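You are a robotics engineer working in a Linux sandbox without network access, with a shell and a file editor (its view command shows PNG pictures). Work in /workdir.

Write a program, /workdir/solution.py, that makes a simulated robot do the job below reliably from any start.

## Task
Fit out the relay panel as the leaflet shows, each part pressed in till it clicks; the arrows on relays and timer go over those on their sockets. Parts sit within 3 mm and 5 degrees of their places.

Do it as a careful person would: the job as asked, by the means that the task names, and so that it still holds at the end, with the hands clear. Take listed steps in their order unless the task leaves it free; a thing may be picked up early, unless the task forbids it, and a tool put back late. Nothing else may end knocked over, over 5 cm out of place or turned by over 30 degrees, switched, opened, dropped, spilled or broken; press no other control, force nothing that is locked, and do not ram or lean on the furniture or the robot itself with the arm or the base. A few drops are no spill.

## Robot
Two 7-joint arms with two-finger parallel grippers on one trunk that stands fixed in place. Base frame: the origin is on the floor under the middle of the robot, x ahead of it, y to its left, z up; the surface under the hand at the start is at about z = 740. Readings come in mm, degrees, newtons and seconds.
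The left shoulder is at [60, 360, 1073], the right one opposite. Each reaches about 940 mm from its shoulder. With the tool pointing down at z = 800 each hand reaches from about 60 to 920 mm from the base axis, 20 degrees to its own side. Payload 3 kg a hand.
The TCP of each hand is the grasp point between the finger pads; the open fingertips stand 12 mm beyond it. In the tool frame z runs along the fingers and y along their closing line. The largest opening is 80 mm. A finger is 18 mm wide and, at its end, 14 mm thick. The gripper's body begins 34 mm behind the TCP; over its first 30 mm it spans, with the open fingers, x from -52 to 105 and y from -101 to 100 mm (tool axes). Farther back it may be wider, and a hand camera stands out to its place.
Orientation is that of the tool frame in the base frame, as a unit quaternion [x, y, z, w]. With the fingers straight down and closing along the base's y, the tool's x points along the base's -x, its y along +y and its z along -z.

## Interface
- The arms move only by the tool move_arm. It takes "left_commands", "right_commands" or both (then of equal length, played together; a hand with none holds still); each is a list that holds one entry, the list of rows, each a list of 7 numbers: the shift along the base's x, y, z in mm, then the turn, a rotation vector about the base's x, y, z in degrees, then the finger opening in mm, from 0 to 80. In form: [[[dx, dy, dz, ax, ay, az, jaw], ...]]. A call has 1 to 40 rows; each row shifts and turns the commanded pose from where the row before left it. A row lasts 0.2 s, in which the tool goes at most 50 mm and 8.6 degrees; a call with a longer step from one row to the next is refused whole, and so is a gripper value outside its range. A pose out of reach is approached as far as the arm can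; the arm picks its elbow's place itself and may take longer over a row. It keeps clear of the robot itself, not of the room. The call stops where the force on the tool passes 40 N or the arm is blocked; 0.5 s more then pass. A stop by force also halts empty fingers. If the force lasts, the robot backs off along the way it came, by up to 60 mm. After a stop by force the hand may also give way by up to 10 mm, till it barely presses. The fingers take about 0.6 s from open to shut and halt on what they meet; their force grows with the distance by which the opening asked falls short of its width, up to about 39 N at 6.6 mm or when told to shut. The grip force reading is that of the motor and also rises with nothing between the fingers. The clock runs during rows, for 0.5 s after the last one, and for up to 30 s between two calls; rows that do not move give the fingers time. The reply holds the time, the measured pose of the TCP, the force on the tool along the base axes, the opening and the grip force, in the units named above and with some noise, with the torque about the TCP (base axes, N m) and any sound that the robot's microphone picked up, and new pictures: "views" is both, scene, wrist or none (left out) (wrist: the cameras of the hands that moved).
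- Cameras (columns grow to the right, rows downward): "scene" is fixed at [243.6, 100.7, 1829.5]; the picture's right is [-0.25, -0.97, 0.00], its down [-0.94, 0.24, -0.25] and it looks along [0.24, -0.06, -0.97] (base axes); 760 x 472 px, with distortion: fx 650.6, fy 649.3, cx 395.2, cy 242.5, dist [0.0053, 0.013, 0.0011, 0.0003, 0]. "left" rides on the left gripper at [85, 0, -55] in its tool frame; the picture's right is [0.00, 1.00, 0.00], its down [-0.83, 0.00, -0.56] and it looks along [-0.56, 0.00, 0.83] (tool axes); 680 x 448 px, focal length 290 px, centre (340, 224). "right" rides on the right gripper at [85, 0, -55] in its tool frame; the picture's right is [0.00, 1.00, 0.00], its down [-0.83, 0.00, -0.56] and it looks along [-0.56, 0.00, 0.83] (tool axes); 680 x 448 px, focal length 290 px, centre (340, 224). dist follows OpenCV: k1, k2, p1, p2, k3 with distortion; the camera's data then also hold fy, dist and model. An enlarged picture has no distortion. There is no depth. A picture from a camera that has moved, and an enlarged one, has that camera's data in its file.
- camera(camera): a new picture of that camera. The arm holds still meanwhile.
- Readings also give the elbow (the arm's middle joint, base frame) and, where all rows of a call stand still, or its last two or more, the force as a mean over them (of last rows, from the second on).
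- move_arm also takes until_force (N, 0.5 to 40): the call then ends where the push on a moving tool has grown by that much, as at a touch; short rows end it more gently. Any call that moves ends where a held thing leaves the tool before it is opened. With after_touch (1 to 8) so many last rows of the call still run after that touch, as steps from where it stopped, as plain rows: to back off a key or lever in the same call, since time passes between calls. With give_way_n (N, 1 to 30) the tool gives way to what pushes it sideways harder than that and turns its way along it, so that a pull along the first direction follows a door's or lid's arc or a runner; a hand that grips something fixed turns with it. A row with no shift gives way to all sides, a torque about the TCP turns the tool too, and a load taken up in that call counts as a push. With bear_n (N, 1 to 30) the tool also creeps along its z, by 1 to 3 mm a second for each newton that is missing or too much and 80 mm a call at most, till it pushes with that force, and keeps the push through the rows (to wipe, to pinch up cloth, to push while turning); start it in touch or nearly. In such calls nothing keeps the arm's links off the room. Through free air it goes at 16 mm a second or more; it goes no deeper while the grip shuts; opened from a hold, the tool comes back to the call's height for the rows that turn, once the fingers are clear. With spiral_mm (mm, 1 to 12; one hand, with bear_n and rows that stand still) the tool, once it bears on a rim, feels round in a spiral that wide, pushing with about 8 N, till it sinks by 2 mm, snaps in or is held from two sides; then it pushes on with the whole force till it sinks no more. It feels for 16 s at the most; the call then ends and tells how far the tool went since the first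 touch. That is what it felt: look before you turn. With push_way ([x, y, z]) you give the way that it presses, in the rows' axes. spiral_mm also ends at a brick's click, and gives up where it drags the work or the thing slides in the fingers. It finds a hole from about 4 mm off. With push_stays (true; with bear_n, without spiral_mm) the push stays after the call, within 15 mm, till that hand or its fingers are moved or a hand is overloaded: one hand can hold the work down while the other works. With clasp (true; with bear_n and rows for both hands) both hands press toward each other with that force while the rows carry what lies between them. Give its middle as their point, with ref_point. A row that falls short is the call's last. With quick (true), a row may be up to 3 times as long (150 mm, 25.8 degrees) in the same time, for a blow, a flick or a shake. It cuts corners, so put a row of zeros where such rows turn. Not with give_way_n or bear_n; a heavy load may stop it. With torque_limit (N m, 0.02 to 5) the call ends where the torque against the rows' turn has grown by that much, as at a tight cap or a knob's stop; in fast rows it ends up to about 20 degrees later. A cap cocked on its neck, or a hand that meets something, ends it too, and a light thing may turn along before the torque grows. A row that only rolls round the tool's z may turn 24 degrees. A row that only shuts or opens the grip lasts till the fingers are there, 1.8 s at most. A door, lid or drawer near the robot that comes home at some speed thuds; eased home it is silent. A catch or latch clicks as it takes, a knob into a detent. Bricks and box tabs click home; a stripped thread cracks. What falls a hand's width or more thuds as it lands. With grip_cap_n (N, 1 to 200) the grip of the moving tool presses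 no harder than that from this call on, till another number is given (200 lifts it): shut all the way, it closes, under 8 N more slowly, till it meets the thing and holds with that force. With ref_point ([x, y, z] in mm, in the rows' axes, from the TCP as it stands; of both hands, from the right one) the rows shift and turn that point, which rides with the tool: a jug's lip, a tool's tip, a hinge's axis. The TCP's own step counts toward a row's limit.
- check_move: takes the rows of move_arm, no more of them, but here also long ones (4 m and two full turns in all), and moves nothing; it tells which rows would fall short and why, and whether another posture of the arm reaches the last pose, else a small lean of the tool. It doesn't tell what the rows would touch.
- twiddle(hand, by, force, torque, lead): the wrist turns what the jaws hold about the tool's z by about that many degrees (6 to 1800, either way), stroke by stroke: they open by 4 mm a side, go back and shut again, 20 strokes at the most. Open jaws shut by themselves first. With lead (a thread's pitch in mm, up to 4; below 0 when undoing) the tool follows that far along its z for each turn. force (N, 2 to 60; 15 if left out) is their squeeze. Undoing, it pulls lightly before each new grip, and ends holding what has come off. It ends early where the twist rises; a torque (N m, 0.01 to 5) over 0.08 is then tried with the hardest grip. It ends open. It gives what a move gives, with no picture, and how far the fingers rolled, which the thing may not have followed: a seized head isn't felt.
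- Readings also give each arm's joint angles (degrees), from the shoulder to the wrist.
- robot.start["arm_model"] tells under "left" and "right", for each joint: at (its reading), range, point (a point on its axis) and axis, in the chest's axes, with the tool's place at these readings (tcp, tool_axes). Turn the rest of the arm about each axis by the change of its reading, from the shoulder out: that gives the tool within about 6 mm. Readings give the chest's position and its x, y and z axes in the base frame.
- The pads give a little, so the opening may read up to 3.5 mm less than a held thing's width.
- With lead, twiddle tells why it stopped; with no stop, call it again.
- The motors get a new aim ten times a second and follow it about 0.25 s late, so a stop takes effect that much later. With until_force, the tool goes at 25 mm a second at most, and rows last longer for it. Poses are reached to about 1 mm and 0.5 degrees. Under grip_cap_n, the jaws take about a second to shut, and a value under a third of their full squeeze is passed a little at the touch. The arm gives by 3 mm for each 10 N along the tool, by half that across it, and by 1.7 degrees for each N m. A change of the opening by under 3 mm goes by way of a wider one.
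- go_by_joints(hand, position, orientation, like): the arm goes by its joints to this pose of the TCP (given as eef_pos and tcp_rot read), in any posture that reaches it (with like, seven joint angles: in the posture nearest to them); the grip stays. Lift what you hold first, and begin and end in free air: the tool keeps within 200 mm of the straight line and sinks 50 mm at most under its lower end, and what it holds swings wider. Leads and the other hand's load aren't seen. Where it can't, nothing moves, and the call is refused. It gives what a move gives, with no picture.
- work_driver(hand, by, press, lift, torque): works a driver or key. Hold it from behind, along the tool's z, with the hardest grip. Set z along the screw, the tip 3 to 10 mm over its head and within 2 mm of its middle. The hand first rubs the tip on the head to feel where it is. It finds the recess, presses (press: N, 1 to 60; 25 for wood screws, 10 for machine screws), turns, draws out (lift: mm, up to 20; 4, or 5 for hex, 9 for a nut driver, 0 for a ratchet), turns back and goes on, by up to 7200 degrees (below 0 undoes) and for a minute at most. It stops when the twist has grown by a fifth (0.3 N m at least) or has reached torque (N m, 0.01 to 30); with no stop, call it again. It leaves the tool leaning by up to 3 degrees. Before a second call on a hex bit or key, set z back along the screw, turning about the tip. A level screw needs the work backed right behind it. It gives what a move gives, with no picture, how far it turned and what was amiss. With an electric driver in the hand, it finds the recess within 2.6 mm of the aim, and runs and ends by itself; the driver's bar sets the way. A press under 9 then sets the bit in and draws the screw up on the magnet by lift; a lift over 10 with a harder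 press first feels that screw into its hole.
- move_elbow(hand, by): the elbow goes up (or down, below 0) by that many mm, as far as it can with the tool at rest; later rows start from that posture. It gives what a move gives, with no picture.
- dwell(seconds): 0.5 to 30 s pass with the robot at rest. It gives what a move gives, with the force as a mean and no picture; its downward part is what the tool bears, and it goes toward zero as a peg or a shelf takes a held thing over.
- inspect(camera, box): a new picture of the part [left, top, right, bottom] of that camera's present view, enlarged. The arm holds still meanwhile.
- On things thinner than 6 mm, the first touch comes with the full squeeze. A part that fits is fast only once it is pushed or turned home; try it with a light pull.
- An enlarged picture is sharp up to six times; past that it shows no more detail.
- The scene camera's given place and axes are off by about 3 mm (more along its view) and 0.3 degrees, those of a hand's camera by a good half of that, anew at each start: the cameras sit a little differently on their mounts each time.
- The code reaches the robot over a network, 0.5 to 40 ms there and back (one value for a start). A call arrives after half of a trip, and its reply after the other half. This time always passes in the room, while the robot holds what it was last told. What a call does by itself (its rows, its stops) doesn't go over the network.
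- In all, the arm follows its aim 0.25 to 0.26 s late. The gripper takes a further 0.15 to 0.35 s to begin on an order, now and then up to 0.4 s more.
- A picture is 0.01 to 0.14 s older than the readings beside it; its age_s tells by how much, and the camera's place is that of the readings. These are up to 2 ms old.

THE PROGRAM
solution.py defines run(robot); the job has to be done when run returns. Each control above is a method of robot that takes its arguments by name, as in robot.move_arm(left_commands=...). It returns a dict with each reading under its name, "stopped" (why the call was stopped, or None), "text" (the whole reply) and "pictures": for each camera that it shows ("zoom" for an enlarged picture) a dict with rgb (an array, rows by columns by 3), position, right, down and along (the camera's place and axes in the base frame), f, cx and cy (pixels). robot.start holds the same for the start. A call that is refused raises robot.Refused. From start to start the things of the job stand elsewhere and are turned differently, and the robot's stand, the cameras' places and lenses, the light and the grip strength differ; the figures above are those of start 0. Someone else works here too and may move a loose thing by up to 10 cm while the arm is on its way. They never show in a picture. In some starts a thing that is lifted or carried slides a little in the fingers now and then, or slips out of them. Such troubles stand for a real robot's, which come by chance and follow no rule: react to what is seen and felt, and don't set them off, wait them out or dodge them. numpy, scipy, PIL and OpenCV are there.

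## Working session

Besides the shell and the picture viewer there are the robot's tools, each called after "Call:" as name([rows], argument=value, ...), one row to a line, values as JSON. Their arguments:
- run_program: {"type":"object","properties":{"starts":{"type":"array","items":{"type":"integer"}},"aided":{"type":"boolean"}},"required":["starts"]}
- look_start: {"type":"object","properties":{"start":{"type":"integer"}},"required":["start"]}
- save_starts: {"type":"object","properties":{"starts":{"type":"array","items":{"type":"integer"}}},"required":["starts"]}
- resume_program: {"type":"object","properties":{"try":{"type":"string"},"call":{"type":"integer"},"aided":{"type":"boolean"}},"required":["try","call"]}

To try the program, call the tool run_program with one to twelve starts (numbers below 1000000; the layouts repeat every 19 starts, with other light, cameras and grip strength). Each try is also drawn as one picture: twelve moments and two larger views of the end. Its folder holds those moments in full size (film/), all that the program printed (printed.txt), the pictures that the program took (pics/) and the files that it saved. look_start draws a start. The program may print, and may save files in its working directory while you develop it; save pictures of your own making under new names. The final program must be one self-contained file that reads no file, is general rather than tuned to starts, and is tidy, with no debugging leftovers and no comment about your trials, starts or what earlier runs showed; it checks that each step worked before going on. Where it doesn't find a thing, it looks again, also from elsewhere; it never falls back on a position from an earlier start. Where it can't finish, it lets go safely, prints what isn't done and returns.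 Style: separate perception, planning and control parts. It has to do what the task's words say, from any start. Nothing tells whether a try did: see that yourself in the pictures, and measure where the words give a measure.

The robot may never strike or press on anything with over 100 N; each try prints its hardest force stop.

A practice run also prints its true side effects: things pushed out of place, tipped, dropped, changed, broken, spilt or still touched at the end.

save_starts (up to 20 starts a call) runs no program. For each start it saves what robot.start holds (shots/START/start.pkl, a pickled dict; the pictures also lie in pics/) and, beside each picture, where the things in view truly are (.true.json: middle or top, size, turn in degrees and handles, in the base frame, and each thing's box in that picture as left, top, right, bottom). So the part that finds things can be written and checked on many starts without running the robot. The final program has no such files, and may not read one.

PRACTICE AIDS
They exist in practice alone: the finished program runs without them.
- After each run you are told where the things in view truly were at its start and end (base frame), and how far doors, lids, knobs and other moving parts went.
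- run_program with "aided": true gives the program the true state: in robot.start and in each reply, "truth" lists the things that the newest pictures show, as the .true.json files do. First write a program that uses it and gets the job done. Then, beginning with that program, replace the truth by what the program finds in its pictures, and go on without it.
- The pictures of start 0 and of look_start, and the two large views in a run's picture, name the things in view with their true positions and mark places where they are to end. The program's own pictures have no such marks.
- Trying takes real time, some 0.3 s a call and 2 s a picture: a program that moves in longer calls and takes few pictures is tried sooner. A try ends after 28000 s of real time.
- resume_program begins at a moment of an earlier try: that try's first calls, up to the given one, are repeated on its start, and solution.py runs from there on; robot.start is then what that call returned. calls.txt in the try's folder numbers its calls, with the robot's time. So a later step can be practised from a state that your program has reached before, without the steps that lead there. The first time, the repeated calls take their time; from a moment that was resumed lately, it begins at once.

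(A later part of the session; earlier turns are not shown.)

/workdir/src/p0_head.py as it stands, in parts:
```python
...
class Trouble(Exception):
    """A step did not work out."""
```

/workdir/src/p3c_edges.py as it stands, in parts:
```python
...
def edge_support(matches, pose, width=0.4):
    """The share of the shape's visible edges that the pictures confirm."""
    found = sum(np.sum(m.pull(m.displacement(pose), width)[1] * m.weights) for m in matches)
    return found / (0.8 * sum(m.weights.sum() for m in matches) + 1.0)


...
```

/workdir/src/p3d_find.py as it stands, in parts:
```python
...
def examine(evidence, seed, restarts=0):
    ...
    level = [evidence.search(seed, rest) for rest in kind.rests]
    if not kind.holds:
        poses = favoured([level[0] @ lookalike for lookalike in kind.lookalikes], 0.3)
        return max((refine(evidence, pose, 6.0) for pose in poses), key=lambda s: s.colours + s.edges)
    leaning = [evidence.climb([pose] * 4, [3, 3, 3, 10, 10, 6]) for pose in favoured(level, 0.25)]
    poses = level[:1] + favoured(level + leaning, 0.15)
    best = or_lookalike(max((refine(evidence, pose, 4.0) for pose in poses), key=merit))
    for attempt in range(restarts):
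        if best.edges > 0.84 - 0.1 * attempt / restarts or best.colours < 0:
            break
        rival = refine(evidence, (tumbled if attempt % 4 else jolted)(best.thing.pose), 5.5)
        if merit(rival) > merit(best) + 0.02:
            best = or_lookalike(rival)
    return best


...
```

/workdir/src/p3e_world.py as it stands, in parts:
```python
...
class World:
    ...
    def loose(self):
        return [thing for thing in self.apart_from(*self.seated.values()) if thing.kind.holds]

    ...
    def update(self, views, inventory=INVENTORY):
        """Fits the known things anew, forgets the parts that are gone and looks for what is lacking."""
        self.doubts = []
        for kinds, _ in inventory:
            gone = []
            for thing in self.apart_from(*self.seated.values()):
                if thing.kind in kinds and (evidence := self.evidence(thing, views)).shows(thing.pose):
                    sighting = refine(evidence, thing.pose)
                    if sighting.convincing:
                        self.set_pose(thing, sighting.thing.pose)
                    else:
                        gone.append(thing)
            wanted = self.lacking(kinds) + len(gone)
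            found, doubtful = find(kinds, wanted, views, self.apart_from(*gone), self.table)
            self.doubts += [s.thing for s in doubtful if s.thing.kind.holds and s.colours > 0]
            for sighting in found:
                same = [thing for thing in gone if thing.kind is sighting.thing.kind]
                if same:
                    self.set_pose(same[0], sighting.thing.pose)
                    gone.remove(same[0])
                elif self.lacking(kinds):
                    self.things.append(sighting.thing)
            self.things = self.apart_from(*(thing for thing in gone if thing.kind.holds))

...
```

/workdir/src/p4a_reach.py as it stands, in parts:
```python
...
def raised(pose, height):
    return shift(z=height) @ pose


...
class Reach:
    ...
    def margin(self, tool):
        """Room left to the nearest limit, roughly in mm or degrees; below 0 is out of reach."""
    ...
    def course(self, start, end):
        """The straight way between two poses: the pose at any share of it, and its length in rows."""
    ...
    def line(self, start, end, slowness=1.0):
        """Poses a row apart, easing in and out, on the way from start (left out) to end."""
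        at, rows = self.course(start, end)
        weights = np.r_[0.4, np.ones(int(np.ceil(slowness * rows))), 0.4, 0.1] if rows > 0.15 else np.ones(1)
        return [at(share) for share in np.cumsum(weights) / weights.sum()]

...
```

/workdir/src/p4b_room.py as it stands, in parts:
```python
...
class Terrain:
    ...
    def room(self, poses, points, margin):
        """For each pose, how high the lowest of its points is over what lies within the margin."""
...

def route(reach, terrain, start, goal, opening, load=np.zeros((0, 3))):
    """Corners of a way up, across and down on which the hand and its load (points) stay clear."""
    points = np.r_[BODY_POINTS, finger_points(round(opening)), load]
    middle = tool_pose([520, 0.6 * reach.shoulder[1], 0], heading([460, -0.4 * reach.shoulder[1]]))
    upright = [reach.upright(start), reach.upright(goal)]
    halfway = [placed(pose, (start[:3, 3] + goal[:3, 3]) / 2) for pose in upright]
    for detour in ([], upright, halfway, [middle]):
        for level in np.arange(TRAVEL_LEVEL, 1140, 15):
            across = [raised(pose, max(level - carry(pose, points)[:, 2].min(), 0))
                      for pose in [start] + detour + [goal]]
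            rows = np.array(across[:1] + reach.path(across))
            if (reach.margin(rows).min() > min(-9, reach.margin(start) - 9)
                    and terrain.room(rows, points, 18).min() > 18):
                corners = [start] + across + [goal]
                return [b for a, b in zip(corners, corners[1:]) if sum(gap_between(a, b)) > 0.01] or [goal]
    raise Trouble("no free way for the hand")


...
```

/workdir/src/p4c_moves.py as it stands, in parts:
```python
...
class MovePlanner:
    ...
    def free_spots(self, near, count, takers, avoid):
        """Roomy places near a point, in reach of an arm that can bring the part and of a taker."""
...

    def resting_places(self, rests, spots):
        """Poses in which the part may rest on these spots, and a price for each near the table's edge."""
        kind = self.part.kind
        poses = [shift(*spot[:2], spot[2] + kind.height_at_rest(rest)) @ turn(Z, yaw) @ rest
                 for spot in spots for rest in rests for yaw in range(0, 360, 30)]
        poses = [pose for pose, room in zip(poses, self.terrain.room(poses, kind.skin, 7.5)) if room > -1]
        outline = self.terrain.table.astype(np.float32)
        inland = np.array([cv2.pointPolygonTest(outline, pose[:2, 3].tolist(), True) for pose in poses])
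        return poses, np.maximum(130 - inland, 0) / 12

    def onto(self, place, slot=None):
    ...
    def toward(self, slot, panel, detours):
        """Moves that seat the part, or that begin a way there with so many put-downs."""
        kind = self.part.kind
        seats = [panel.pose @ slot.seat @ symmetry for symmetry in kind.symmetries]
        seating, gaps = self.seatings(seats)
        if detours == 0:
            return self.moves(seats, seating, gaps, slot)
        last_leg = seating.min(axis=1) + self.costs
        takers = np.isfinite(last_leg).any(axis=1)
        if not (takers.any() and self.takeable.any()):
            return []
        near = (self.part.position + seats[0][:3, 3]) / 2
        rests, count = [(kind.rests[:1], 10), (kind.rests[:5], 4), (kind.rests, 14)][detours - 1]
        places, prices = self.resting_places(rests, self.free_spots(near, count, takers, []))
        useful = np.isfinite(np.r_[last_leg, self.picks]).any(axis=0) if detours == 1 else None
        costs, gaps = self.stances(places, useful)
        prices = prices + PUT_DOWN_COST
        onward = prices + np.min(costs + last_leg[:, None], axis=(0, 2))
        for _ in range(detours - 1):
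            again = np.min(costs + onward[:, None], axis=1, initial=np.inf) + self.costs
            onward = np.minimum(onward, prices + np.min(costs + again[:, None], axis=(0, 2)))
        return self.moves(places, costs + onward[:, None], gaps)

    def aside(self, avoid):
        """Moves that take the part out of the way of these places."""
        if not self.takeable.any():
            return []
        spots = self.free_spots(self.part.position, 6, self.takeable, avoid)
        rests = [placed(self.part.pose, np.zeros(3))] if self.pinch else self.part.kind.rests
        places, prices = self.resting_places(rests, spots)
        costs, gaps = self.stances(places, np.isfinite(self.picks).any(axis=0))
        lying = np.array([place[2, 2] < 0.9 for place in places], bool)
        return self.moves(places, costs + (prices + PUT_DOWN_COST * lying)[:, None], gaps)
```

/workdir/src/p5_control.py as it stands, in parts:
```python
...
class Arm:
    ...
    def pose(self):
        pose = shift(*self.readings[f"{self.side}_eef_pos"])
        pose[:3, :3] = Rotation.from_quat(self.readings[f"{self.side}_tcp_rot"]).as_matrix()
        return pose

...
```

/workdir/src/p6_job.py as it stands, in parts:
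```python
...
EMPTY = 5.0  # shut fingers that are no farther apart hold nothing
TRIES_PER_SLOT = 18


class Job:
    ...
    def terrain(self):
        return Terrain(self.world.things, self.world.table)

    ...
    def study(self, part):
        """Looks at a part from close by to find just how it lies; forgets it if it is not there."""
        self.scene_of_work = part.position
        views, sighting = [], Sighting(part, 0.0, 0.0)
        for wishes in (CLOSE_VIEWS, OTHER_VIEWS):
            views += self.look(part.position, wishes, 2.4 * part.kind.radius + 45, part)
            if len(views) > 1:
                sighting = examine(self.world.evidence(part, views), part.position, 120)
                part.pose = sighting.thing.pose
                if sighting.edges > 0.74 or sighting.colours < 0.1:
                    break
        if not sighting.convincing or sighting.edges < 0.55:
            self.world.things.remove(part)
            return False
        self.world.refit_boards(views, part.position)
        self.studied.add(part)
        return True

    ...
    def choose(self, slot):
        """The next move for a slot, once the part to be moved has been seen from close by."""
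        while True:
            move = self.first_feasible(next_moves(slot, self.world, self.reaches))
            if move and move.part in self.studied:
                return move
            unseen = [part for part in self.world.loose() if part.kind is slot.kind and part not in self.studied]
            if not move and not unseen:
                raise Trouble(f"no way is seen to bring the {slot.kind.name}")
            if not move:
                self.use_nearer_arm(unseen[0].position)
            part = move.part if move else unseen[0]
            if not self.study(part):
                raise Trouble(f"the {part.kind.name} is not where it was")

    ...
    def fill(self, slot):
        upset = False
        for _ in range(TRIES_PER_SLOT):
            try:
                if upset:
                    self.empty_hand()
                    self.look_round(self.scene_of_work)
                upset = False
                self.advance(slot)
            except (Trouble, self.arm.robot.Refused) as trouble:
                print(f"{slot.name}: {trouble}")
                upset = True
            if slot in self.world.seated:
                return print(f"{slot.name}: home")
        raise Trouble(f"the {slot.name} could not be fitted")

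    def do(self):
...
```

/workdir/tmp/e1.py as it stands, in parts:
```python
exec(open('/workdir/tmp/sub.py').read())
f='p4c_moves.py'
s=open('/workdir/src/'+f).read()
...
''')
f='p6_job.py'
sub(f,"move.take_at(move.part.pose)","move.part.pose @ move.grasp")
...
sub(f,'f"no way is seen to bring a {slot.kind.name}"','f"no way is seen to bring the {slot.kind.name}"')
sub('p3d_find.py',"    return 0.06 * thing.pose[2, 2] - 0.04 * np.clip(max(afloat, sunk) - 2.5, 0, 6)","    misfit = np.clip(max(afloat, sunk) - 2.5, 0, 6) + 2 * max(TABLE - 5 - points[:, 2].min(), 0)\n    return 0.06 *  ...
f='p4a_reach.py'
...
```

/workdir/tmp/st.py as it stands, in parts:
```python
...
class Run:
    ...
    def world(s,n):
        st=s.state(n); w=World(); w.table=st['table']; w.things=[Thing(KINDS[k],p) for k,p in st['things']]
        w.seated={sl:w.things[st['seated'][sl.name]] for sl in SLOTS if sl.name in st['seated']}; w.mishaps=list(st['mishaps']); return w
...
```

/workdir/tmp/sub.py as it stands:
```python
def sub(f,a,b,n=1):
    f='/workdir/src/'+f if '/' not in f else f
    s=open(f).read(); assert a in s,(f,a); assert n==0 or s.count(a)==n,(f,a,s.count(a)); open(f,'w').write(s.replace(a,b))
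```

View /workdir/tmp/m.png

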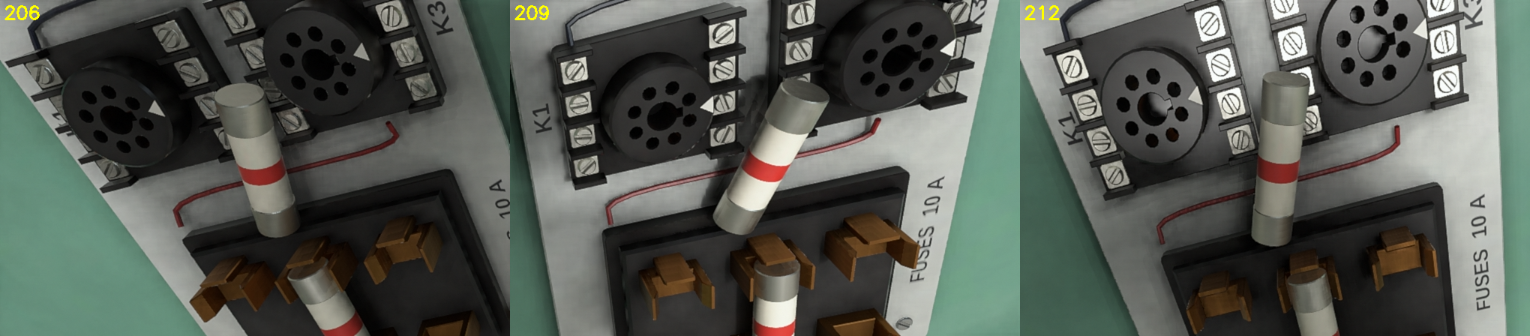

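```bash
cd /workdir; cat > tmp/e2.py <<'E'
exec(open('/workdir/tmp/sub.py').read())
f='p4b_room.py'
sub(f,'''def route(reach''','''def ramp(reach, terrain, start, above, ahead, points):
    """Corners by which a load moves off low, where it has not far to fall, and climbs as it goes."""
    at, _ = reach.course(above, ahead)
    run = np.linalg.norm((ahead - above)[:2, 3])
    for rise, length in itertools.product((0, 15, 30), (150, 100, 50)):
        if run > 1.6 * length and start[2, 3] + rise < above[2, 3] - 10:
            low = raised(start, rise)
            corners = [low, at(length / run)]
            rows = np.array([low] + reach.line(*corners, 4.0))
            if terrain.room(rows, points, 9).min() > 8 and reach.margin(rows).min() > min(0, reach.margin(start) - 3):
                return corners
    return [above]


def route(reach''')
sub(f,'''                corners = [start] + across + [goal]
''','''                climb = ramp(reach, terrain, start, *across[:2], points) if len(load) else across[:1]
                corners = [start] + climb + across[1:] + [goal]
''')
f='p6_job.py'
sub(f,"if sighting.edges > 0.74 or sighting.colours < 0.1:","if sighting.edges > 0.74 or sighting.colours < -0.15:")
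sub(f,"if not sighting.convincing or sighting.edges < 0.55:","if not sighting.borne_out or sighting.edges < 0.55:")
sub(f,'''        upset = False
        for _ in range(TRIES_PER_SLOT):''','''        upset, troubles = False, []
        for _ in range(TRIES_PER_SLOT):''')
sub(f,'''                upset = True
''','''                upset = True
                troubles.append(str(trouble))
                if troubles.count(troubles[-1]) > REPEATS:
                    break
''')
sub(f,"TRIES_PER_SLOT = 18\n","TRIES_PER_SLOT = 20\nREPEATS = 6  # of one and the same trouble\n")
sub(f,'''            if not move and not unseen:
''','''            if not any(part.kind is slot.kind for part in self.world.loose()):
                raise Trouble(f"no {slot.kind.name} is found")
            if not move and not unseen:
''')
sub('p3d_find.py',"or best.colours < 0:","or best.colours < -0.15:")
sub('p3e_world.py',"                    if sighting.convincing:","                    if sighting.borne_out:")
sub('p3e_world.py',"s.thing.kind.holds and s.colours > 0]","s.thing.kind.holds and (s.colours > 0 or s.borne_out)]")
sub('p3c_edges.py',"for m in matches) + 1.0)","for m in matches) + 4.0)")
f='p4c_moves.py'
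sub(f,'''    def resting_places(self, rests, spots):
        """Poses in which the part may rest on these spots, and a price for each near the table's edge."""''','''    def resting_places(self, rests, spots, near):
        """Poses in which the part may rest on these spots, priced for a long way and for the table's edge."""''')
sub(f,'''        return poses, np.maximum(130 - inland, 0) / 12
''','''        ways = np.array([np.linalg.norm(pose[:3, 3] - near) for pose in poses])
        return poses, np.maximum(130 - inland, 0) / 12 + np.maximum(ways - 150, 0) / 100
''')
sub(f,"self.free_spots(near, count, takers, []))","self.free_spots(near, count, takers, []), near)")
sub(f,"self.resting_places(rests, spots)\n","self.resting_places(rests, spots, self.part.position)\n")
E
python3 tmp/e2.py; sed -n 1,30p tmp/t9.py; cat tmp/t16.py | head -30
```

```text
exec(open('/workdir/tmp/t5.py').read().rsplit('if __name__',1)[0])
for s in map(int,sys.argv[1:]):
    W=World(); W.table,W.things=world(s); out=[]; t0=time.time(); R['right'].wall=W.table[:,1].min()
    for slot in SLOTS:
        for it in range(6):
            ms=next_moves(slot,W,R)
            if not ms:
                L=[p for p in W.loose() if p.kind is slot.kind]; out.append(f'NONE:{slot.name}{[np.round(p.position).tolist() for p in L]}'); L[0].pose=W.panel.pose@slot.seat; W.seated[slot]=L[0]; break
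            b=ms[0]
            try:
                T=Terrain(W.apart_from(b.part),W.table); r=route(R[b.side],T,b.take_at(b.part.pose),raised(b.goal@b.grasp,42),b.width,carry(inverse(b.grasp),b.part.kind.skin)); hh=max(p[2,3] for p in r)
            except Trouble: hh=9999
            out.append(f"{'' if b.slot else '>' if b.part.kind is slot.kind else '['+b.part.kind.name+']'}{b.side[0]}{b.cost:.0f}"+(f'h{hh-740:.0f}' if hh>960 else '')); b.part.pose=b.goal
            if b.slot: W.seated[slot]=b.part; break
        else: out.append('LOOP')
    print(s,s%19,round(time.time()-t0),*out,flush=True)
exec(open('/workdir/tmp/t2.py').read().split("if __name__")[0])
for s in map(int,sys.argv[1:]):
    S=getviews(s,False); V=[p['view'] for p in S if p['tag']=='survey']; T=S[0]['things']; del S[1:]
    W=World(); W.table=table_outline(V); t0=time.time(); W.update(V); out=[]
    for t in T:
        k=KN[t['name']]; c=[x for x in W.things if x.kind is k]; d=min([np.linalg.norm(x.position[:2]-t['centre'][:2]) for x in c]+[999])
        if d>12: out.append(f"{k.name}:{d:.0f}")
    print(s,len(V),len(W.things),len(W.doubts),round(time.time()-t0),*out,end=' | ',flush=True)
```

```bash
cd /workdir; sed -i 's/b.take_at(b.part.pose)/raised(b.part.pose@b.grasp,22)/; s/hh=max(p\[2,3\] for p in r)/hh=max(p[2,3] for p in r); low=np.linalg.norm((r[0]-b.part.pose@b.grasp)[:2,3])>9 or np.linalg.norm((r[1]-b.part.pose@b.grasp)[:2,3])>9 and r[1][2,3]>r[0][2,3]+5/; s/{b.cost:.0f}"/{b.cost:.0f}{"" if low else "^"}"/' tmp/t9.py; sed -i "s/{\"\" if low else \"^\"}/{'' if low else '^'}/" tmp/t9.py; (OMP_NUM_THREADS=1 timeout 560 python3 tmp/t9.py 0 20 21 3 23 24 25 26 27 > tmp/o1.txt 2>&1 & OMP_NUM_THREADS=1 timeout 560 python3 tmp/t9.py 9 10 11 12 13 14 15 16 17 18 > tmp/o2.txt 2>&1; wait); cat tmp/o1.txt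 tmp/o2.txt
```

```text
0 0 17 r1 r9 >l17 l5 l1 l0 l3 >l27 l0 l0 r3 l2
20 1 19 l0 >r18 l5 >l23 l5 l0 r1 r5 >l18 r0 r0 >r24 r2 l2
21 2 6 l0 l4 l5 l0 l0 l0 r2 r0 r2 r2
3 3 28 l0 [relay]l0 l4 >l8 l5 l2 l0 r0^ l0 r0 l3 l5
23 4 19 l0 l5 l7 l0 l0 r0 r0 >r21 l1 r2 >r34 >r19^ l2
24 5 41 >l12^ l0 >l18 l4 >l20 l5 l1 l0 l2 >l34^ >l16 l0 l0 >r20 r2 r6
25 6 20 l2 l13 >l21 l5 r4 l0 r1 [timer]l0 >l17 l0 l0 l2 l2
26 7 26 l0 l5 >l17 l5 l0 l0 l1 >r29 >r16 l0 r2 r2 l2
27 8 10 l0 l4 >l17 l5 l1 r0 l0 l0 l0 r2 r3
9 9 23 l0 l5 l5 l1 r0 r2 >r39 >r16 r0 r0 l2 r16
10 10 10 l0 l4 >l18 l5 l1 r0 r1 r1 r0 >r15 r2 r7
11 11 18 l0 l6 r6 l0 r0 >r18 r0 >l19 l0 r3 r4 >r16 r2
12 12 11 l2 r7 l12 l0 l1 l1 >r25 l0 l0 l2 r2
13 13 14 l0 r4 l5 l0 l0 r0 l0 r1 >r34^ >r22 l3 l2
14 14 9 r3 r7 >l18 r4 >l15 r2 r0 r0 r2 r0 r2 r4
15 15 8 r1 l4 r6 l2 l0 l2 l2 l0 r6 >r22 r2
16 16 8 r0 l7 l8 l1 r1 l2 r5 r1 >r20 r2 r4
17 17 11 l1 r6 >l23 l4 l0 l0 l0 l2 r0 r2 l2
18 18 26 l0 l5 >l24 l5 l0 r0 r1 >r30 >r16 r0 l1 r2 >r15 r2
```

```bash
cd /workdir; rm -rf runs/020_* runs/017_* ; python3 build.py dev 0
```

```text
2369 lines
```

Call:
run_program(starts=[69,70,71,72,73,74,75,76,77,80,81,85], aided=true)

```text
start 69: the program ran to its end; ended at 1051 s after 686 calls; force stops 0; side effects: none; picture: runs/022_start69/film.png
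truly, at the start (base frame, mm): relay panel middle [510.0, 84.0, 759.0], turned -88.0 degrees; cartridge fuse middle [326.0, 257.0, 747.0], turned -114.0 degrees; cartridge fuse middle [331.0, 98.0, 747.0], turned 140.0 degrees; cartridge fuse middle [390.0, 181.0, 747.0], turned -47.0 degrees; fuse cover middle [493.0, 398.0, 775.0], turned -170.0 degrees; amber relay middle [642.0, -150.0, 757.0], turned -110.0 degrees; amber relay middle [311.0, 176.0, 771.0], turned 178.0 degrees; amber relay middle [404.0, -310.0, 771.0], turned 149.0 degrees; blue timer middle [477.0, -274.0, 784.0], turned -144.0 degrees; green terminal plug middle [369.0, -59.0, 754.0], turned 153.0 degrees; orange terminal plug middle [607.0, -220.0, 755.0], turned -122.0 degrees; relay board middle [474.0, -190.0, 752.0], turned -90.0 degrees; fuse board middle [441.0, 387.0, 750.0], turned -79.0 degrees; relay panel leaflet middle [812.0, 19.0, 873.0], turned -81.0 degrees
truly, at the end (base frame, mm): relay panel middle [509.0, 84.0, 759.0], turned -88.0 degrees; cartridge fuse middle [506.0, 181.0, 773.0], turned 92.0 degrees; cartridge fuse middle [539.0, 182.0, 773.0], turned 92.0 degrees; cartridge fuse middle [473.0, 180.0, 773.0], turned -88.0 degrees; fuse cover middle [506.0, 180.0, 779.0], turned -88.0 degrees; amber relay middle [475.0, 93.0, 787.0], turned -88.0 degrees; amber relay middle [545.0, 31.0, 787.0], turned -88.0 degrees; amber relay middle [543.0, 95.0, 787.0], turned -88.0 degrees; blue timer middle [477.0, 29.0, 789.0], turned -88.0 degrees; green terminal plug middle [543.0, -31.0, 768.0], turned -88.0 degrees; orange terminal plug middle [483.0, -33.0, 767.0], turned -88.0 degrees
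#97 middle fuse: things do not lie as they did
#175 back fuse: things do not lie as they did
#414 relay K3: things do not lie as they did
#686 All parts are home.
real 1345 cpu 196

start 70: the program ran to its end; ended at 1061 s after 707 calls; force stops 0; side effects: none; picture: runs/022_start70/film.png
truly, at the start (base frame, mm): relay panel middle [608.0, 26.0, 759.0], turned 11.0 degrees; cartridge fuse middle [428.0, 201.0, 747.0], turned -18.0 degrees; cartridge fuse middle [410.0, 90.0, 747.0], turned -146.0 degrees; cartridge fuse middle [537.0, 370.0, 757.0], turned -6.0 degrees; fuse cover middle [654.0, 379.0, 775.0], turned -5.0 degrees; amber relay middle [410.0, -157.0, 771.0], turned 78.0 degrees; amber relay middle [432.0, -274.0, 771.0], turned -86.0 degrees; amber relay middle [591.0, -374.0, 781.0], turned -40.0 degrees; blue timer middle [716.0, -277.0, 774.0], turned -172.0 degrees; green terminal plug middle [665.0, -170.0, 747.0], turned -172.0 degrees; orange terminal plug middle [460.0, -124.0, 755.0], turned -72.0 degrees; relay board middle [574.0, -290.0, 752.0], turned -90.0 degrees; fuse board middle [602.0, 279.0, 750.0], turned -87.0 degrees
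truly, at the end (base frame, mm): relay panel middle [608.0, 25.0, 759.0], turned 11.0 degrees; cartridge fuse middle [521.0, -25.0, 773.0], turned 11.0 degrees; cartridge fuse middle [514.0, 7.0, 773.0], turned 11.0 degrees; cartridge fuse middle [508.0, 40.0, 773.0], turned 11.0 degrees; fuse cover middle [514.0, 7.0, 779.0], turned 11.0 degrees; amber relay middle [592.0, 57.0, 787.0], turned 11.0 degrees; amber relay middle [655.0, 69.0, 787.0], turned 11.0 degrees; amber relay middle [605.0, -10.0, 787.0], turned 11.0 degrees; blue timer middle [668.0, 2.0, 789.0], turned 11.0 degrees; green terminal plug middle [717.0, 77.0, 768.0], turned 11.0 degrees; orange terminal plug middle [728.0, 18.0, 767.0], turned 11.0 degrees
#637 orange plug X2: the orange plug does not click in
#707 All parts are home.
real 1340 cpu 164

start 71: the program ran to its end; ended at 1282 s after 776 calls; force stops 0; side effects: none; picture: runs/022_start71/film.png
truly, at the start (base frame, mm): relay panel middle [665.0, -91.0, 759.0], turned 173.0 degrees; cartridge fuse middle [743.0, 60.0, 747.0], turned 179.0 degrees; cartridge fuse middle [532.0, 87.0, 747.0], turned 125.0 degrees; cartridge fuse middle [530.0, 172.0, 747.0], turned -108.0 degrees; fuse cover middle [729.0, 212.0, 775.0], turned -80.0 degrees; amber relay middle [795.0, -281.0, 771.0], turned 76.0 degrees; amber relay middle [635.0, -382.0, 781.0], turned 70.0 degrees; amber relay middle [511.0, -288.0, 771.0], turned 23.0 degrees; blue timer middle [779.0, -411.0, 784.0], turned -85.0 degrees; green terminal plug middle [603.0, -254.0, 754.0], turned -124.0 degrees; orange terminal plug middle [507.0, -399.0, 755.0], turned -81.0 degrees; fuse board middle [674.0, 170.0, 750.0], turned -90.0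 degrees; relay board middle [674.0, -390.0, 752.0], turned -90.0 degrees
truly, at the end (base frame, mm): relay panel middle [664.0, -92.0, 759.0], turned 173.0 degrees; cartridge fuse middle [764.0, -71.0, 773.0], turned -7.0 degrees; cartridge fuse middle [756.0, -136.0, 773.0], turned -7.0 degrees; cartridge fuse middle [760.0, -104.0, 773.0], turned 173.0 degrees; fuse cover middle [760.0, -104.0, 779.0], turned -7.0 degrees; amber relay middle [670.0, -127.0, 787.0], turned 173.0 degrees; amber relay middle [607.0, -119.0, 787.0], turned 173.0 degrees; amber relay middle [679.0, -59.0, 787.0], turned 173.0 degrees; blue timer middle [615.0, -51.0, 789.0], turned 173.0 degrees; green terminal plug middle [546.0, -107.0, 768.0], turned 173.0 degrees; orange terminal plug middle [553.0, -47.0, 768.0], turned 173.0 degrees
#223 front fuse: things do not lie as they did
#663 orange plug X2: the hand was stopped on its way
#664 The orange plug is out of the fingers.
#776 All parts are home.
real 1532 cpu 278

start 72: the program ran to its end; ended at 777 s after 533 calls; force stops 0; side effects: none; picture: runs/022_start72/film.png
truly, at the start (base frame, mm): relay panel middle [551.0, -14.0, 759.0], turned -87.0 degrees; cartridge fuse middle [313.0, 126.0, 747.0], turned -102.0 degrees; cartridge fuse middle [333.0, 221.0, 747.0], turned 129.0 degrees; cartridge fuse middle [595.0, 252.0, 757.0], turned 79.0 degrees; fuse cover middle [411.0, 375.0, 771.0], turned 108.0 degrees; amber relay middle [335.0, -279.0, 771.0], turned -116.0 degrees; amber relay middle [360.0, -84.0, 771.0], turned 157.0 degrees; amber relay middle [303.0, -201.0, 771.0], turned 97.0 degrees; blue timer middle [389.0, -8.0, 774.0], turned -106.0 degrees; green terminal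 plug middle [532.0, -364.0, 764.0], turned 5.0 degrees; orange terminal plug middle [499.0, -421.0, 747.0], turned 55.0 degrees; fuse board middle [505.0, 270.0, 750.0], turned -88.0 degrees; relay board middle [462.0, -291.0, 752.0], turned -92.0 degrees; relay panel leaflet middle [765.0, -29.0, 873.0], turned -94.0 degrees
truly, at the end (base frame, mm): relay panel middle [550.0, -14.0, 759.0], turned -88.0 degrees; cartridge fuse middle [579.0, 83.0, 773.0], turned -88.0 degrees; cartridge fuse middle [513.0, 81.0, 773.0], turned 92.0 degrees; cartridge fuse middle [547.0, 82.0, 773.0], turned 92.0 degrees; fuse cover middle [546.0, 82.0, 779.0], turned 92.0 degrees; amber relay middle [587.0, -66.0, 787.0], turned -88.0 degrees; amber relay middle [584.0, -2.0, 787.0], turned -88.0 degrees; amber relay middle [516.0, -5.0, 787.0], turned -88.0 degrees; blue timer middle [519.0, -69.0, 789.0], turned -88.0 degrees; green terminal plug middle [585.0, -128.0, 768.0], turned -88.0 degrees; orange terminal plug middle [525.0, -131.0, 768.0], turned -88.0 degrees
#533 All parts are home.
real 957 cpu 99

start 73: the program ran to its end; ended at 772 s after 527 calls; force stops 0; side effects: none; picture: runs/022_start73/film.png
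truly, at the start (base frame, mm): relay panel middle [517.0, -99.0, 759.0], turned -83.0 degrees; cartridge fuse middle [673.0, 112.0, 747.0], turned 114.0 degrees; cartridge fuse middle [383.0, 69.0, 747.0], turned 119.0 degrees; cartridge fuse middle [444.0, 258.0, 757.0], turned 81.0 degrees; fuse cover middle [571.0, 286.0, 773.0], turned 69.0 degrees; amber relay middle [360.0, -292.0, 771.0], turned -46.0 degrees; amber relay middle [366.0, -438.0, 771.0], turned -160.0 degrees; amber relay middle [533.0, -293.0, 781.0], turned -34.0 degrees; blue timer middle [637.0, -335.0, 784.0], turned 65.0 degrees; green terminal plug middle [510.0, -519.0, 747.0], turned 16.0 degrees; orange terminal plug middle [548.0, -465.0, 764.0], turned -54.0 degrees; relay panel leaflet middle [851.0, 11.0, 873.0], turned -89.0 degrees; relay board middle [524.0, -390.0, 752.0], turned -90.0 degrees; fuse board middle [524.0, 170.0, 750.0], turned -90.0 degrees
truly, at the end (base frame, mm): relay panel middle [517.0, -99.0, 759.0], turned -83.0 degrees; cartridge fuse middle [538.0, 0.0, 773.0], turned 97.0 degrees; cartridge fuse middle [472.0, -8.0, 773.0], turned 97.0 degrees; cartridge fuse middle [505.0, -4.0, 773.0], turned 97.0 degrees; fuse cover middle [505.0, -4.0, 779.0], turned -83.0 degrees; amber relay middle [549.0, -85.0, 787.0], turned -83.0 degrees; amber relay middle [482.0, -93.0, 787.0], turned -83.0 degrees; amber relay middle [557.0, -148.0, 787.0], turned -83.0 degrees; blue timer middle [489.0, -157.0, 789.0], turned -83.0 degrees; green terminal plug middle [561.0, -210.0, 768.0], turned -83.0 degrees; orange terminal plug middle [501.0, -218.0, 767.0], turned -83.0 degrees
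#527 All parts are home.
real 942 cpu 96

start 74: the program ran to its end; ended at 1898 s after 1091 calls; force stops 0; side effects: rp orange on the floor; picture: runs/022_start74/film.png
truly, at the start (base frame, mm): relay panel middle [548.0, 36.0, 759.0], turned 161.0 degrees; cartridge fuse middle [372.0, 252.0, 747.0], turned 80.0 degrees; cartridge fuse middle [609.0, 240.0, 757.0], turned -133.0 degrees; cartridge fuse middle [484.0, 389.0, 753.0], turned 81.0 degrees; fuse cover middle [564.0, 362.0, 775.0], turned -24.0 degrees; amber relay middle [542.0, -176.0, 771.0], turned -110.0 degrees; amber relay middle [431.0, -143.0, 771.0], turned 99.0 degrees; amber relay middle [384.0, -352.0, 771.0], turned 7.0 degrees; blue timer middle [595.0, -347.0, 784.0], turned 102.0 degrees; green terminal plug middle [659.0, -122.0, 754.0], turned 77.0 degrees; orange terminal plug middle [524.0, -121.0, 755.0], turned 21.0 degrees; relay board middle [533.0, -297.0, 752.0], turned -93.0 degrees; fuse board middle [524.0, 270.0, 750.0], turned -90.0 degrees; relay panel leaflet middle [842.0, 6.0, 873.0], turned -90.0 degrees
truly, at the end (base frame, mm): relay panel middle [547.0, 36.0, 759.0], turned 161.0 degrees; cartridge fuse middle [639.0, 5.0, 773.0], turned 161.0 degrees; cartridge fuse middle [628.0, -26.0, 773.0], turned -19.0 degrees; cartridge fuse middle [649.0, 36.0, 773.0], turned -19.0 degrees; fuse cover middle [638.0, 5.0, 779.0], turned 161.0 degrees; amber relay middle [546.0, 1.0, 787.0], turned 161.0 degrees; amber relay middle [485.0, 22.0, 787.0], turned 161.0 degrees; amber relay middle [568.0, 65.0, 787.0], turned 161.0 degrees; blue timer middle [507.0, 86.0, 789.0], turned 161.0 degrees; green terminal plug middle [428.0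, 46.0, 768.0], turned 161.0 degrees
#189 front fuse: things do not lie as they did
#619 orange plug X2: the hand met something on its way down
#620 The orange plug is out of the fingers.
#685 orange plug X2: no orange plug is found
#776 orange plug X2: no orange plug is found
#1090 Given up: the orange plug X2 could not be fitted
#1091 Not done: orange plug X2
real 2275 cpu 546

start 75: the program ran to its end; ended at 1366 s after 779 calls; force stops 0; side effects: none; picture: runs/022_start75/film.png
truly, at the start (base frame, mm): relay panel middle [639.0, -125.0, 759.0], turned -88.0 degrees; cartridge fuse middle [616.0, 143.0, 757.0], turned 31.0 degrees; cartridge fuse middle [513.0, -29.0, 747.0], turned -78.0 degrees; cartridge fuse middle [775.0, 93.0, 747.0], turned -56.0 degrees; fuse cover middle [568.0, 267.0, 775.0], turned -120.0 degrees; amber relay middle [767.0, -81.0, 771.0], turned 54.0 degrees; amber relay middle [623.0, -408.0, 777.0], turned 90.0 degrees; amber relay middle [489.0, -111.0, 771.0], turned 82.0 degrees; blue timer middle [477.0, -293.0, 774.0], turned 165.0 degrees; green terminal plug middle [757.0, -422.0, 754.0], turned 116.0 degrees; orange terminal plug middle [472.0, -482.0, 754.0], turned 122.0 degrees; fuse board middle [606.0, 191.0, 750.0], turned -90.0 degrees; relay board middle [624.0, -390.0, 752.0], turned -90.0 degrees; relay panel leaflet middle [962.0, -170.0, 873.0], turned -84.0 degrees
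truly, at the end (base frame, mm): relay panel middle [638.0, -125.0, 759.0], turned -89.0 degrees; cartridge fuse middle [603.0, -30.0, 773.0], turned 91.0 degrees; cartridge fuse middle [669.0, -29.0, 773.0], turned -89.0 degrees; cartridge fuse middle [636.0, -29.0, 773.0], turned -89.0 degrees; fuse cover middle [636.0, -29.0, 779.0], turned 91.0 degrees; amber relay middle [674.0, -178.0, 787.0], turned -88.0 degrees; amber relay middle [604.0, -116.0, 787.0], turned -89.0 degrees; amber relay middle [672.0, -114.0, 787.0], turned -89.0 degrees; blue timer middle [606.0, -180.0, 789.0], turned -89.0 degrees; green terminal plug middle [671.0, -240.0, 767.0], turned -89.0 degrees; orange terminal plug middle [611.0, -242.0, 768.0], turned -89.0 degrees
#193 front fuse: the fingers met something above the fuse
#503 relay K3: the hand was stopped on its way
#504 The relay is out of the fingers.
#779 All parts are home.
real 1758 cpu 372

start 76: the program ran to its end; ended at 1494 s after 890 calls; force stops 0; side effects: none; picture: runs/022_start76/film.png
truly, at the start (base frame, mm): relay panel middle [490.0, 44.0, 759.0], turned -90.0 degrees; cartridge fuse middle [557.0, 285.0, 757.0], turned 103.0 degrees; cartridge fuse middle [353.0, 317.0, 755.0], turned -11.0 degrees; cartridge fuse middle [331.0, 133.0, 747.0], turned -155.0 degrees; fuse cover middle [397.0, 440.0, 770.0], turned 107.0 degrees; amber relay middle [549.0, -103.0, 770.0], turned 175.0 degrees; amber relay middle [607.0, -169.0, 771.0], turned 143.0 degrees; blue timer middle [479.0, -271.0, 784.0], turned -69.0 degrees; green terminal plug middle [620.0, -274.0, 754.0], turned -38.0 degrees; orange terminal plug middle [363.0, -8.0, 755.0], turned -20.0 degrees;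 fuse board middle [477.0, 317.0, 750.0], turned -91.0 degrees; relay board middle [474.0, -240.0, 752.0], turned -90.0 degrees; relay panel leaflet middle [814.0, -5.0, 873.0], turned -110.0 degrees
truly, at the end (base frame, mm): relay panel middle [489.0, 44.0, 759.0], turned -90.0 degrees; cartridge fuse middle [456.0, 140.0, 773.0], turned -90.0 degrees; cartridge fuse middle [522.0, 140.0, 773.0], turned 90.0 degrees; cartridge fuse middle [489.0, 139.0, 773.0], turned 90.0 degrees; fuse cover middle [489.0, 140.0, 779.0], turned 90.0 degrees; amber relay middle [523.0, -10.0, 787.0], turned -90.0 degrees; amber relay middle [523.0, 54.0, 787.0], turned -90.0 degrees; amber relay middle [455.0, 54.0, 787.0], turned -90.0 degrees; blue timer middle [455.0, -10.0, 789.0], turned -90.0 degrees; green terminal plug middle [519.0, -72.0, 768.0], turned -90.0 degrees; orange terminal plug middle [459.0, -72.0, 767.0], turned -90.0 degrees
#399 relay K2: the relay does not click in
#485 relay K2: the hand was stopped on its way
#486 The relay is out of the fingers.
#775 green plug X1: the green plug is not in the fingers
#776 The green plug is out of the fingers.
#890 All parts are home.
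real 1804 cpu 337

start 77: the program ran to its end; ended at 1280 s after 789 calls; force stops 0; side effects: none; picture: runs/022_start77/film.png
truly, at the start (base frame, mm): relay panel middle [528.0, -87.0, 759.0], turned -4.0 degrees; cartridge fuse middle [421.0, 117.0, 757.0], turned 22.0 degrees; cartridge fuse middle [676.0, 93.0, 747.0], turned -156.0 degrees; cartridge fuse middle [491.0, 103.0, 757.0], turned 98.0 degrees; fuse cover middle [607.0, 197.0, 775.0], turned -95.0 degrees; amber relay middle [543.0, -283.0, 781.0], turned 159.0 degrees; amber relay middle [388.0, -409.0, 771.0], turned -87.0 degrees; amber relay middle [358.0, -289.0, 757.0], turned -109.0 degrees; blue timer middle [641.0, -429.0, 784.0], turned 59.0 degrees; green terminal plug middle [488.0, -404.0, 757.0], turned -122.0 degrees; orange terminal plug middle [435.0, -229.0, 754.0], turned 54.0 degrees; relay board middle [531.0, -380.0, 752.0], turned -89.0 degrees; fuse board middle [526.0, 176.0, 750.0], turned -86.0 degrees
truly, at the end (base frame, mm): relay panel middle [527.0, -88.0, 759.0], turned -3.0 degrees; cartridge fuse middle [432.0, -82.0, 773.0], turned 177.0 degrees; cartridge fuse middle [430.0, -115.0, 773.0], turned 177.0 degrees; cartridge fuse middle [434.0, -49.0, 773.0], turned -3.0 degrees; fuse cover middle [432.0, -82.0, 779.0], turned 177.0 degrees; amber relay middle [519.0, -54.0, 787.0], turned -3.0 degrees; amber relay middle [583.0, -57.0, 787.0], turned -3.0 degrees; amber relay middle [515.0, -121.0, 787.0], turned -4.0 degrees; blue timer middle [579.0, -125.0, 789.0], turned -3.0 degrees; green terminal plug middle [645.0, -65.0, 769.0], turned -3.0 degrees; orange terminal plug middle [642.0, -125.0, 767.0], turned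 -4.0 degrees
#177 back fuse: things do not lie as they did
#789 All parts are home.
real 1519 cpu 228

start 80: the program ran to its end; ended at 971 s after 624 calls; force stops 0; side effects: none; picture: runs/022_start80/film.png
truly, at the start (base frame, mm): relay panel middle [533.0, -64.0, 759.0], turned -85.0 degrees; cartridge fuse middle [652.0, 93.0, 747.0], turned -65.0 degrees; cartridge fuse middle [726.0, 150.0, 757.0], turned -112.0 degrees; cartridge fuse middle [641.0, 352.0, 747.0], turned 169.0 degrees; fuse cover middle [686.0, 258.0, 775.0], turned 140.0 degrees; amber relay middle [658.0, -62.0, 771.0], turned -28.0 degrees; amber relay middle [781.0, -237.0, 771.0], turned 90.0 degrees; amber relay middle [605.0, -454.0, 771.0], turned 124.0 degrees; blue timer middle [738.0, -167.0, 757.0], turned 95.0 degrees; green terminal plug middle [758.0, -69.0, 754.0], turned 137.0 degrees; orange terminal plug middle [792.0, -323.0, 747.0], turned -90.0 degrees; relay board middle [624.0, -340.0, 752.0], turned -90.0 degrees; fuse board middle [624.0, 220.0, 750.0], turned -90.0 degrees
truly, at the end (base frame, mm): relay panel middle [532.0, -64.0, 759.0], turned -85.0 degrees; cartridge fuse middle [524.0, 32.0, 773.0], turned -85.0 degrees; cartridge fuse middle [557.0, 34.0, 773.0], turned -85.0 degrees; cartridge fuse middle [491.0, 29.0, 773.0], turned 95.0 degrees; fuse cover middle [524.0, 32.0, 779.0], turned 95.0 degrees; amber relay middle [565.0, -51.0, 787.0], turned -85.0 degrees; amber relay middle [497.0, -57.0, 787.0], turned -85.0 degrees; amber relay middle [571.0, -115.0, 787.0], turned -85.0 degrees; blue timer middle [503.0, -120.0, 789.0], turned -85.0 degrees; green terminal plug middle [572.0, -176.0, 768.0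], turned -85.0 degrees; orange terminal plug middle [512.0, -182.0, 768.0], turned -85.0 degrees
#624 All parts are home.
real 1167 cpu 145

start 81: the program ran to its end; ended at 1277 s after 800 calls; force stops 0; side effects: none; picture: runs/022_start81/film.png
truly, at the start (base frame, mm): relay panel middle [515.0, 43.0, 759.0], turned -92.0 degrees; cartridge fuse middle [550.0, 301.0, 757.0], turned 117.0 degrees; cartridge fuse middle [387.0, 197.0, 747.0], turned 14.0 degrees; cartridge fuse middle [606.0, 236.0, 747.0], turned 61.0 degrees; fuse cover middle [525.0, 437.0, 773.0], turned -108.0 degrees; amber relay middle [632.0, -147.0, 771.0], turned -141.0 degrees; amber relay middle [382.0, -235.0, 781.0], turned 58.0 degrees; amber relay middle [338.0, -79.0, 757.0], turned 35.0 degrees; blue timer middle [325.0, -12.0, 774.0], turned -168.0 degrees; green terminal plug middle [461.0, -374.0, 747.0], turned -161.0 degrees; orange terminal plug middle [545.0, -327.0, 764.0], turned 43.0 degrees; relay board middle [474.0, -240.0, 752.0], turned -90.0 degrees; fuse board middle [474.0, 320.0, 750.0], turned -90.0 degrees; relay panel leaflet middle [778.0, -7.0, 873.0], turned -89.0 degrees
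truly, at the end (base frame, mm): relay panel middle [515.0, 43.0, 759.0], turned -92.0 degrees; cartridge fuse middle [519.0, 139.0, 773.0], turned -92.0 degrees; cartridge fuse middle [486.0, 140.0, 773.0], turned 88.0 degrees; cartridge fuse middle [552.0, 138.0, 773.0], turned -92.0 degrees; fuse cover middle [519.0, 139.0, 779.0], turned -92.0 degrees; amber relay middle [549.0, 52.0, 787.0], turned -92.0 degrees; amber relay middle [547.0, -12.0, 787.0], turned -93.0 degrees; amber relay middle [481.0, 55.0, 787.0], turned -92.0 degrees; blue timer middle [479.0, -9.0, 789.0], turned -92.0 degrees; green terminal plug middle [540.0, -74.0, 768.0], turned -93.0 degrees; orange terminal plug middle [480.0, -71.0, 767.0], turned -93.0 degrees
#403 relay K2: the hand was stopped on its way
#404 The relay is out of the fingers.
#800 All parts are home.
real 1549 cpu 233

start 85: the program ran to its end; ended at 956 s after 629 calls; force stops 0; side effects: none; picture: runs/022_start85/film.png
truly, at the start (base frame, mm): relay panel middle [632.0, 44.0, 759.0], turned -99.0 degrees; cartridge fuse middle [504.0, 72.0, 747.0], turned -94.0 degrees; cartridge fuse middle [508.0, 399.0, 757.0], turned -102.0 degrees; cartridge fuse middle [687.0, 314.0, 757.0], turned 95.0 degrees; fuse cover middle [600.0, 441.0, 773.0], turned 37.0 degrees; amber relay middle [591.0, -261.0, 774.0], turned 177.0 degrees; amber relay middle [581.0, -328.0, 781.0], turned 152.0 degrees; amber relay middle [493.0, -299.0, 781.0], turned 108.0 degrees; blue timer middle [727.0, -227.0, 774.0], turned -141.0 degrees; green terminal plug middle [436.0, -20.0, 754.0], turned 169.0 degrees; orange terminal plug middle [440.0, -334.0, 755.0], turned -103.0 degrees; relay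 board middle [574.0, -240.0, 752.0], turned -90.0 degrees; fuse board middle [574.0, 320.0, 750.0], turned -90.0 degrees; relay panel leaflet middle [876.0, 42.0, 873.0], turned -91.0 degrees
truly, at the end (base frame, mm): relay panel middle [632.0, 44.0, 759.0], turned -99.0 degrees; cartridge fuse middle [647.0, 138.0, 773.0], turned -99.0 degrees; cartridge fuse middle [614.0, 143.0, 773.0], turned -99.0 degrees; cartridge fuse middle [680.0, 133.0, 773.0], turned 81.0 degrees; fuse cover middle [647.0, 138.0, 779.0], turned 81.0 degrees; amber relay middle [600.0, 59.0, 787.0], turned -99.0 degrees; amber relay middle [667.0, 48.0, 787.0], turned -99.0 degrees; amber relay middle [657.0, -15.0, 787.0], turned -99.0 degrees; blue timer middle [590.0, -4.0, 789.0], turned -99.0 degrees; green terminal plug middle [643.0, -76.0, 768.0], turned -98.0 degrees; orange terminal plug middle [584.0, -66.0, 767.0], turned -99.0 degrees
#108 middle fuse: things do not lie as they did
#629 All parts are home.
real 1223 cpu 161
```

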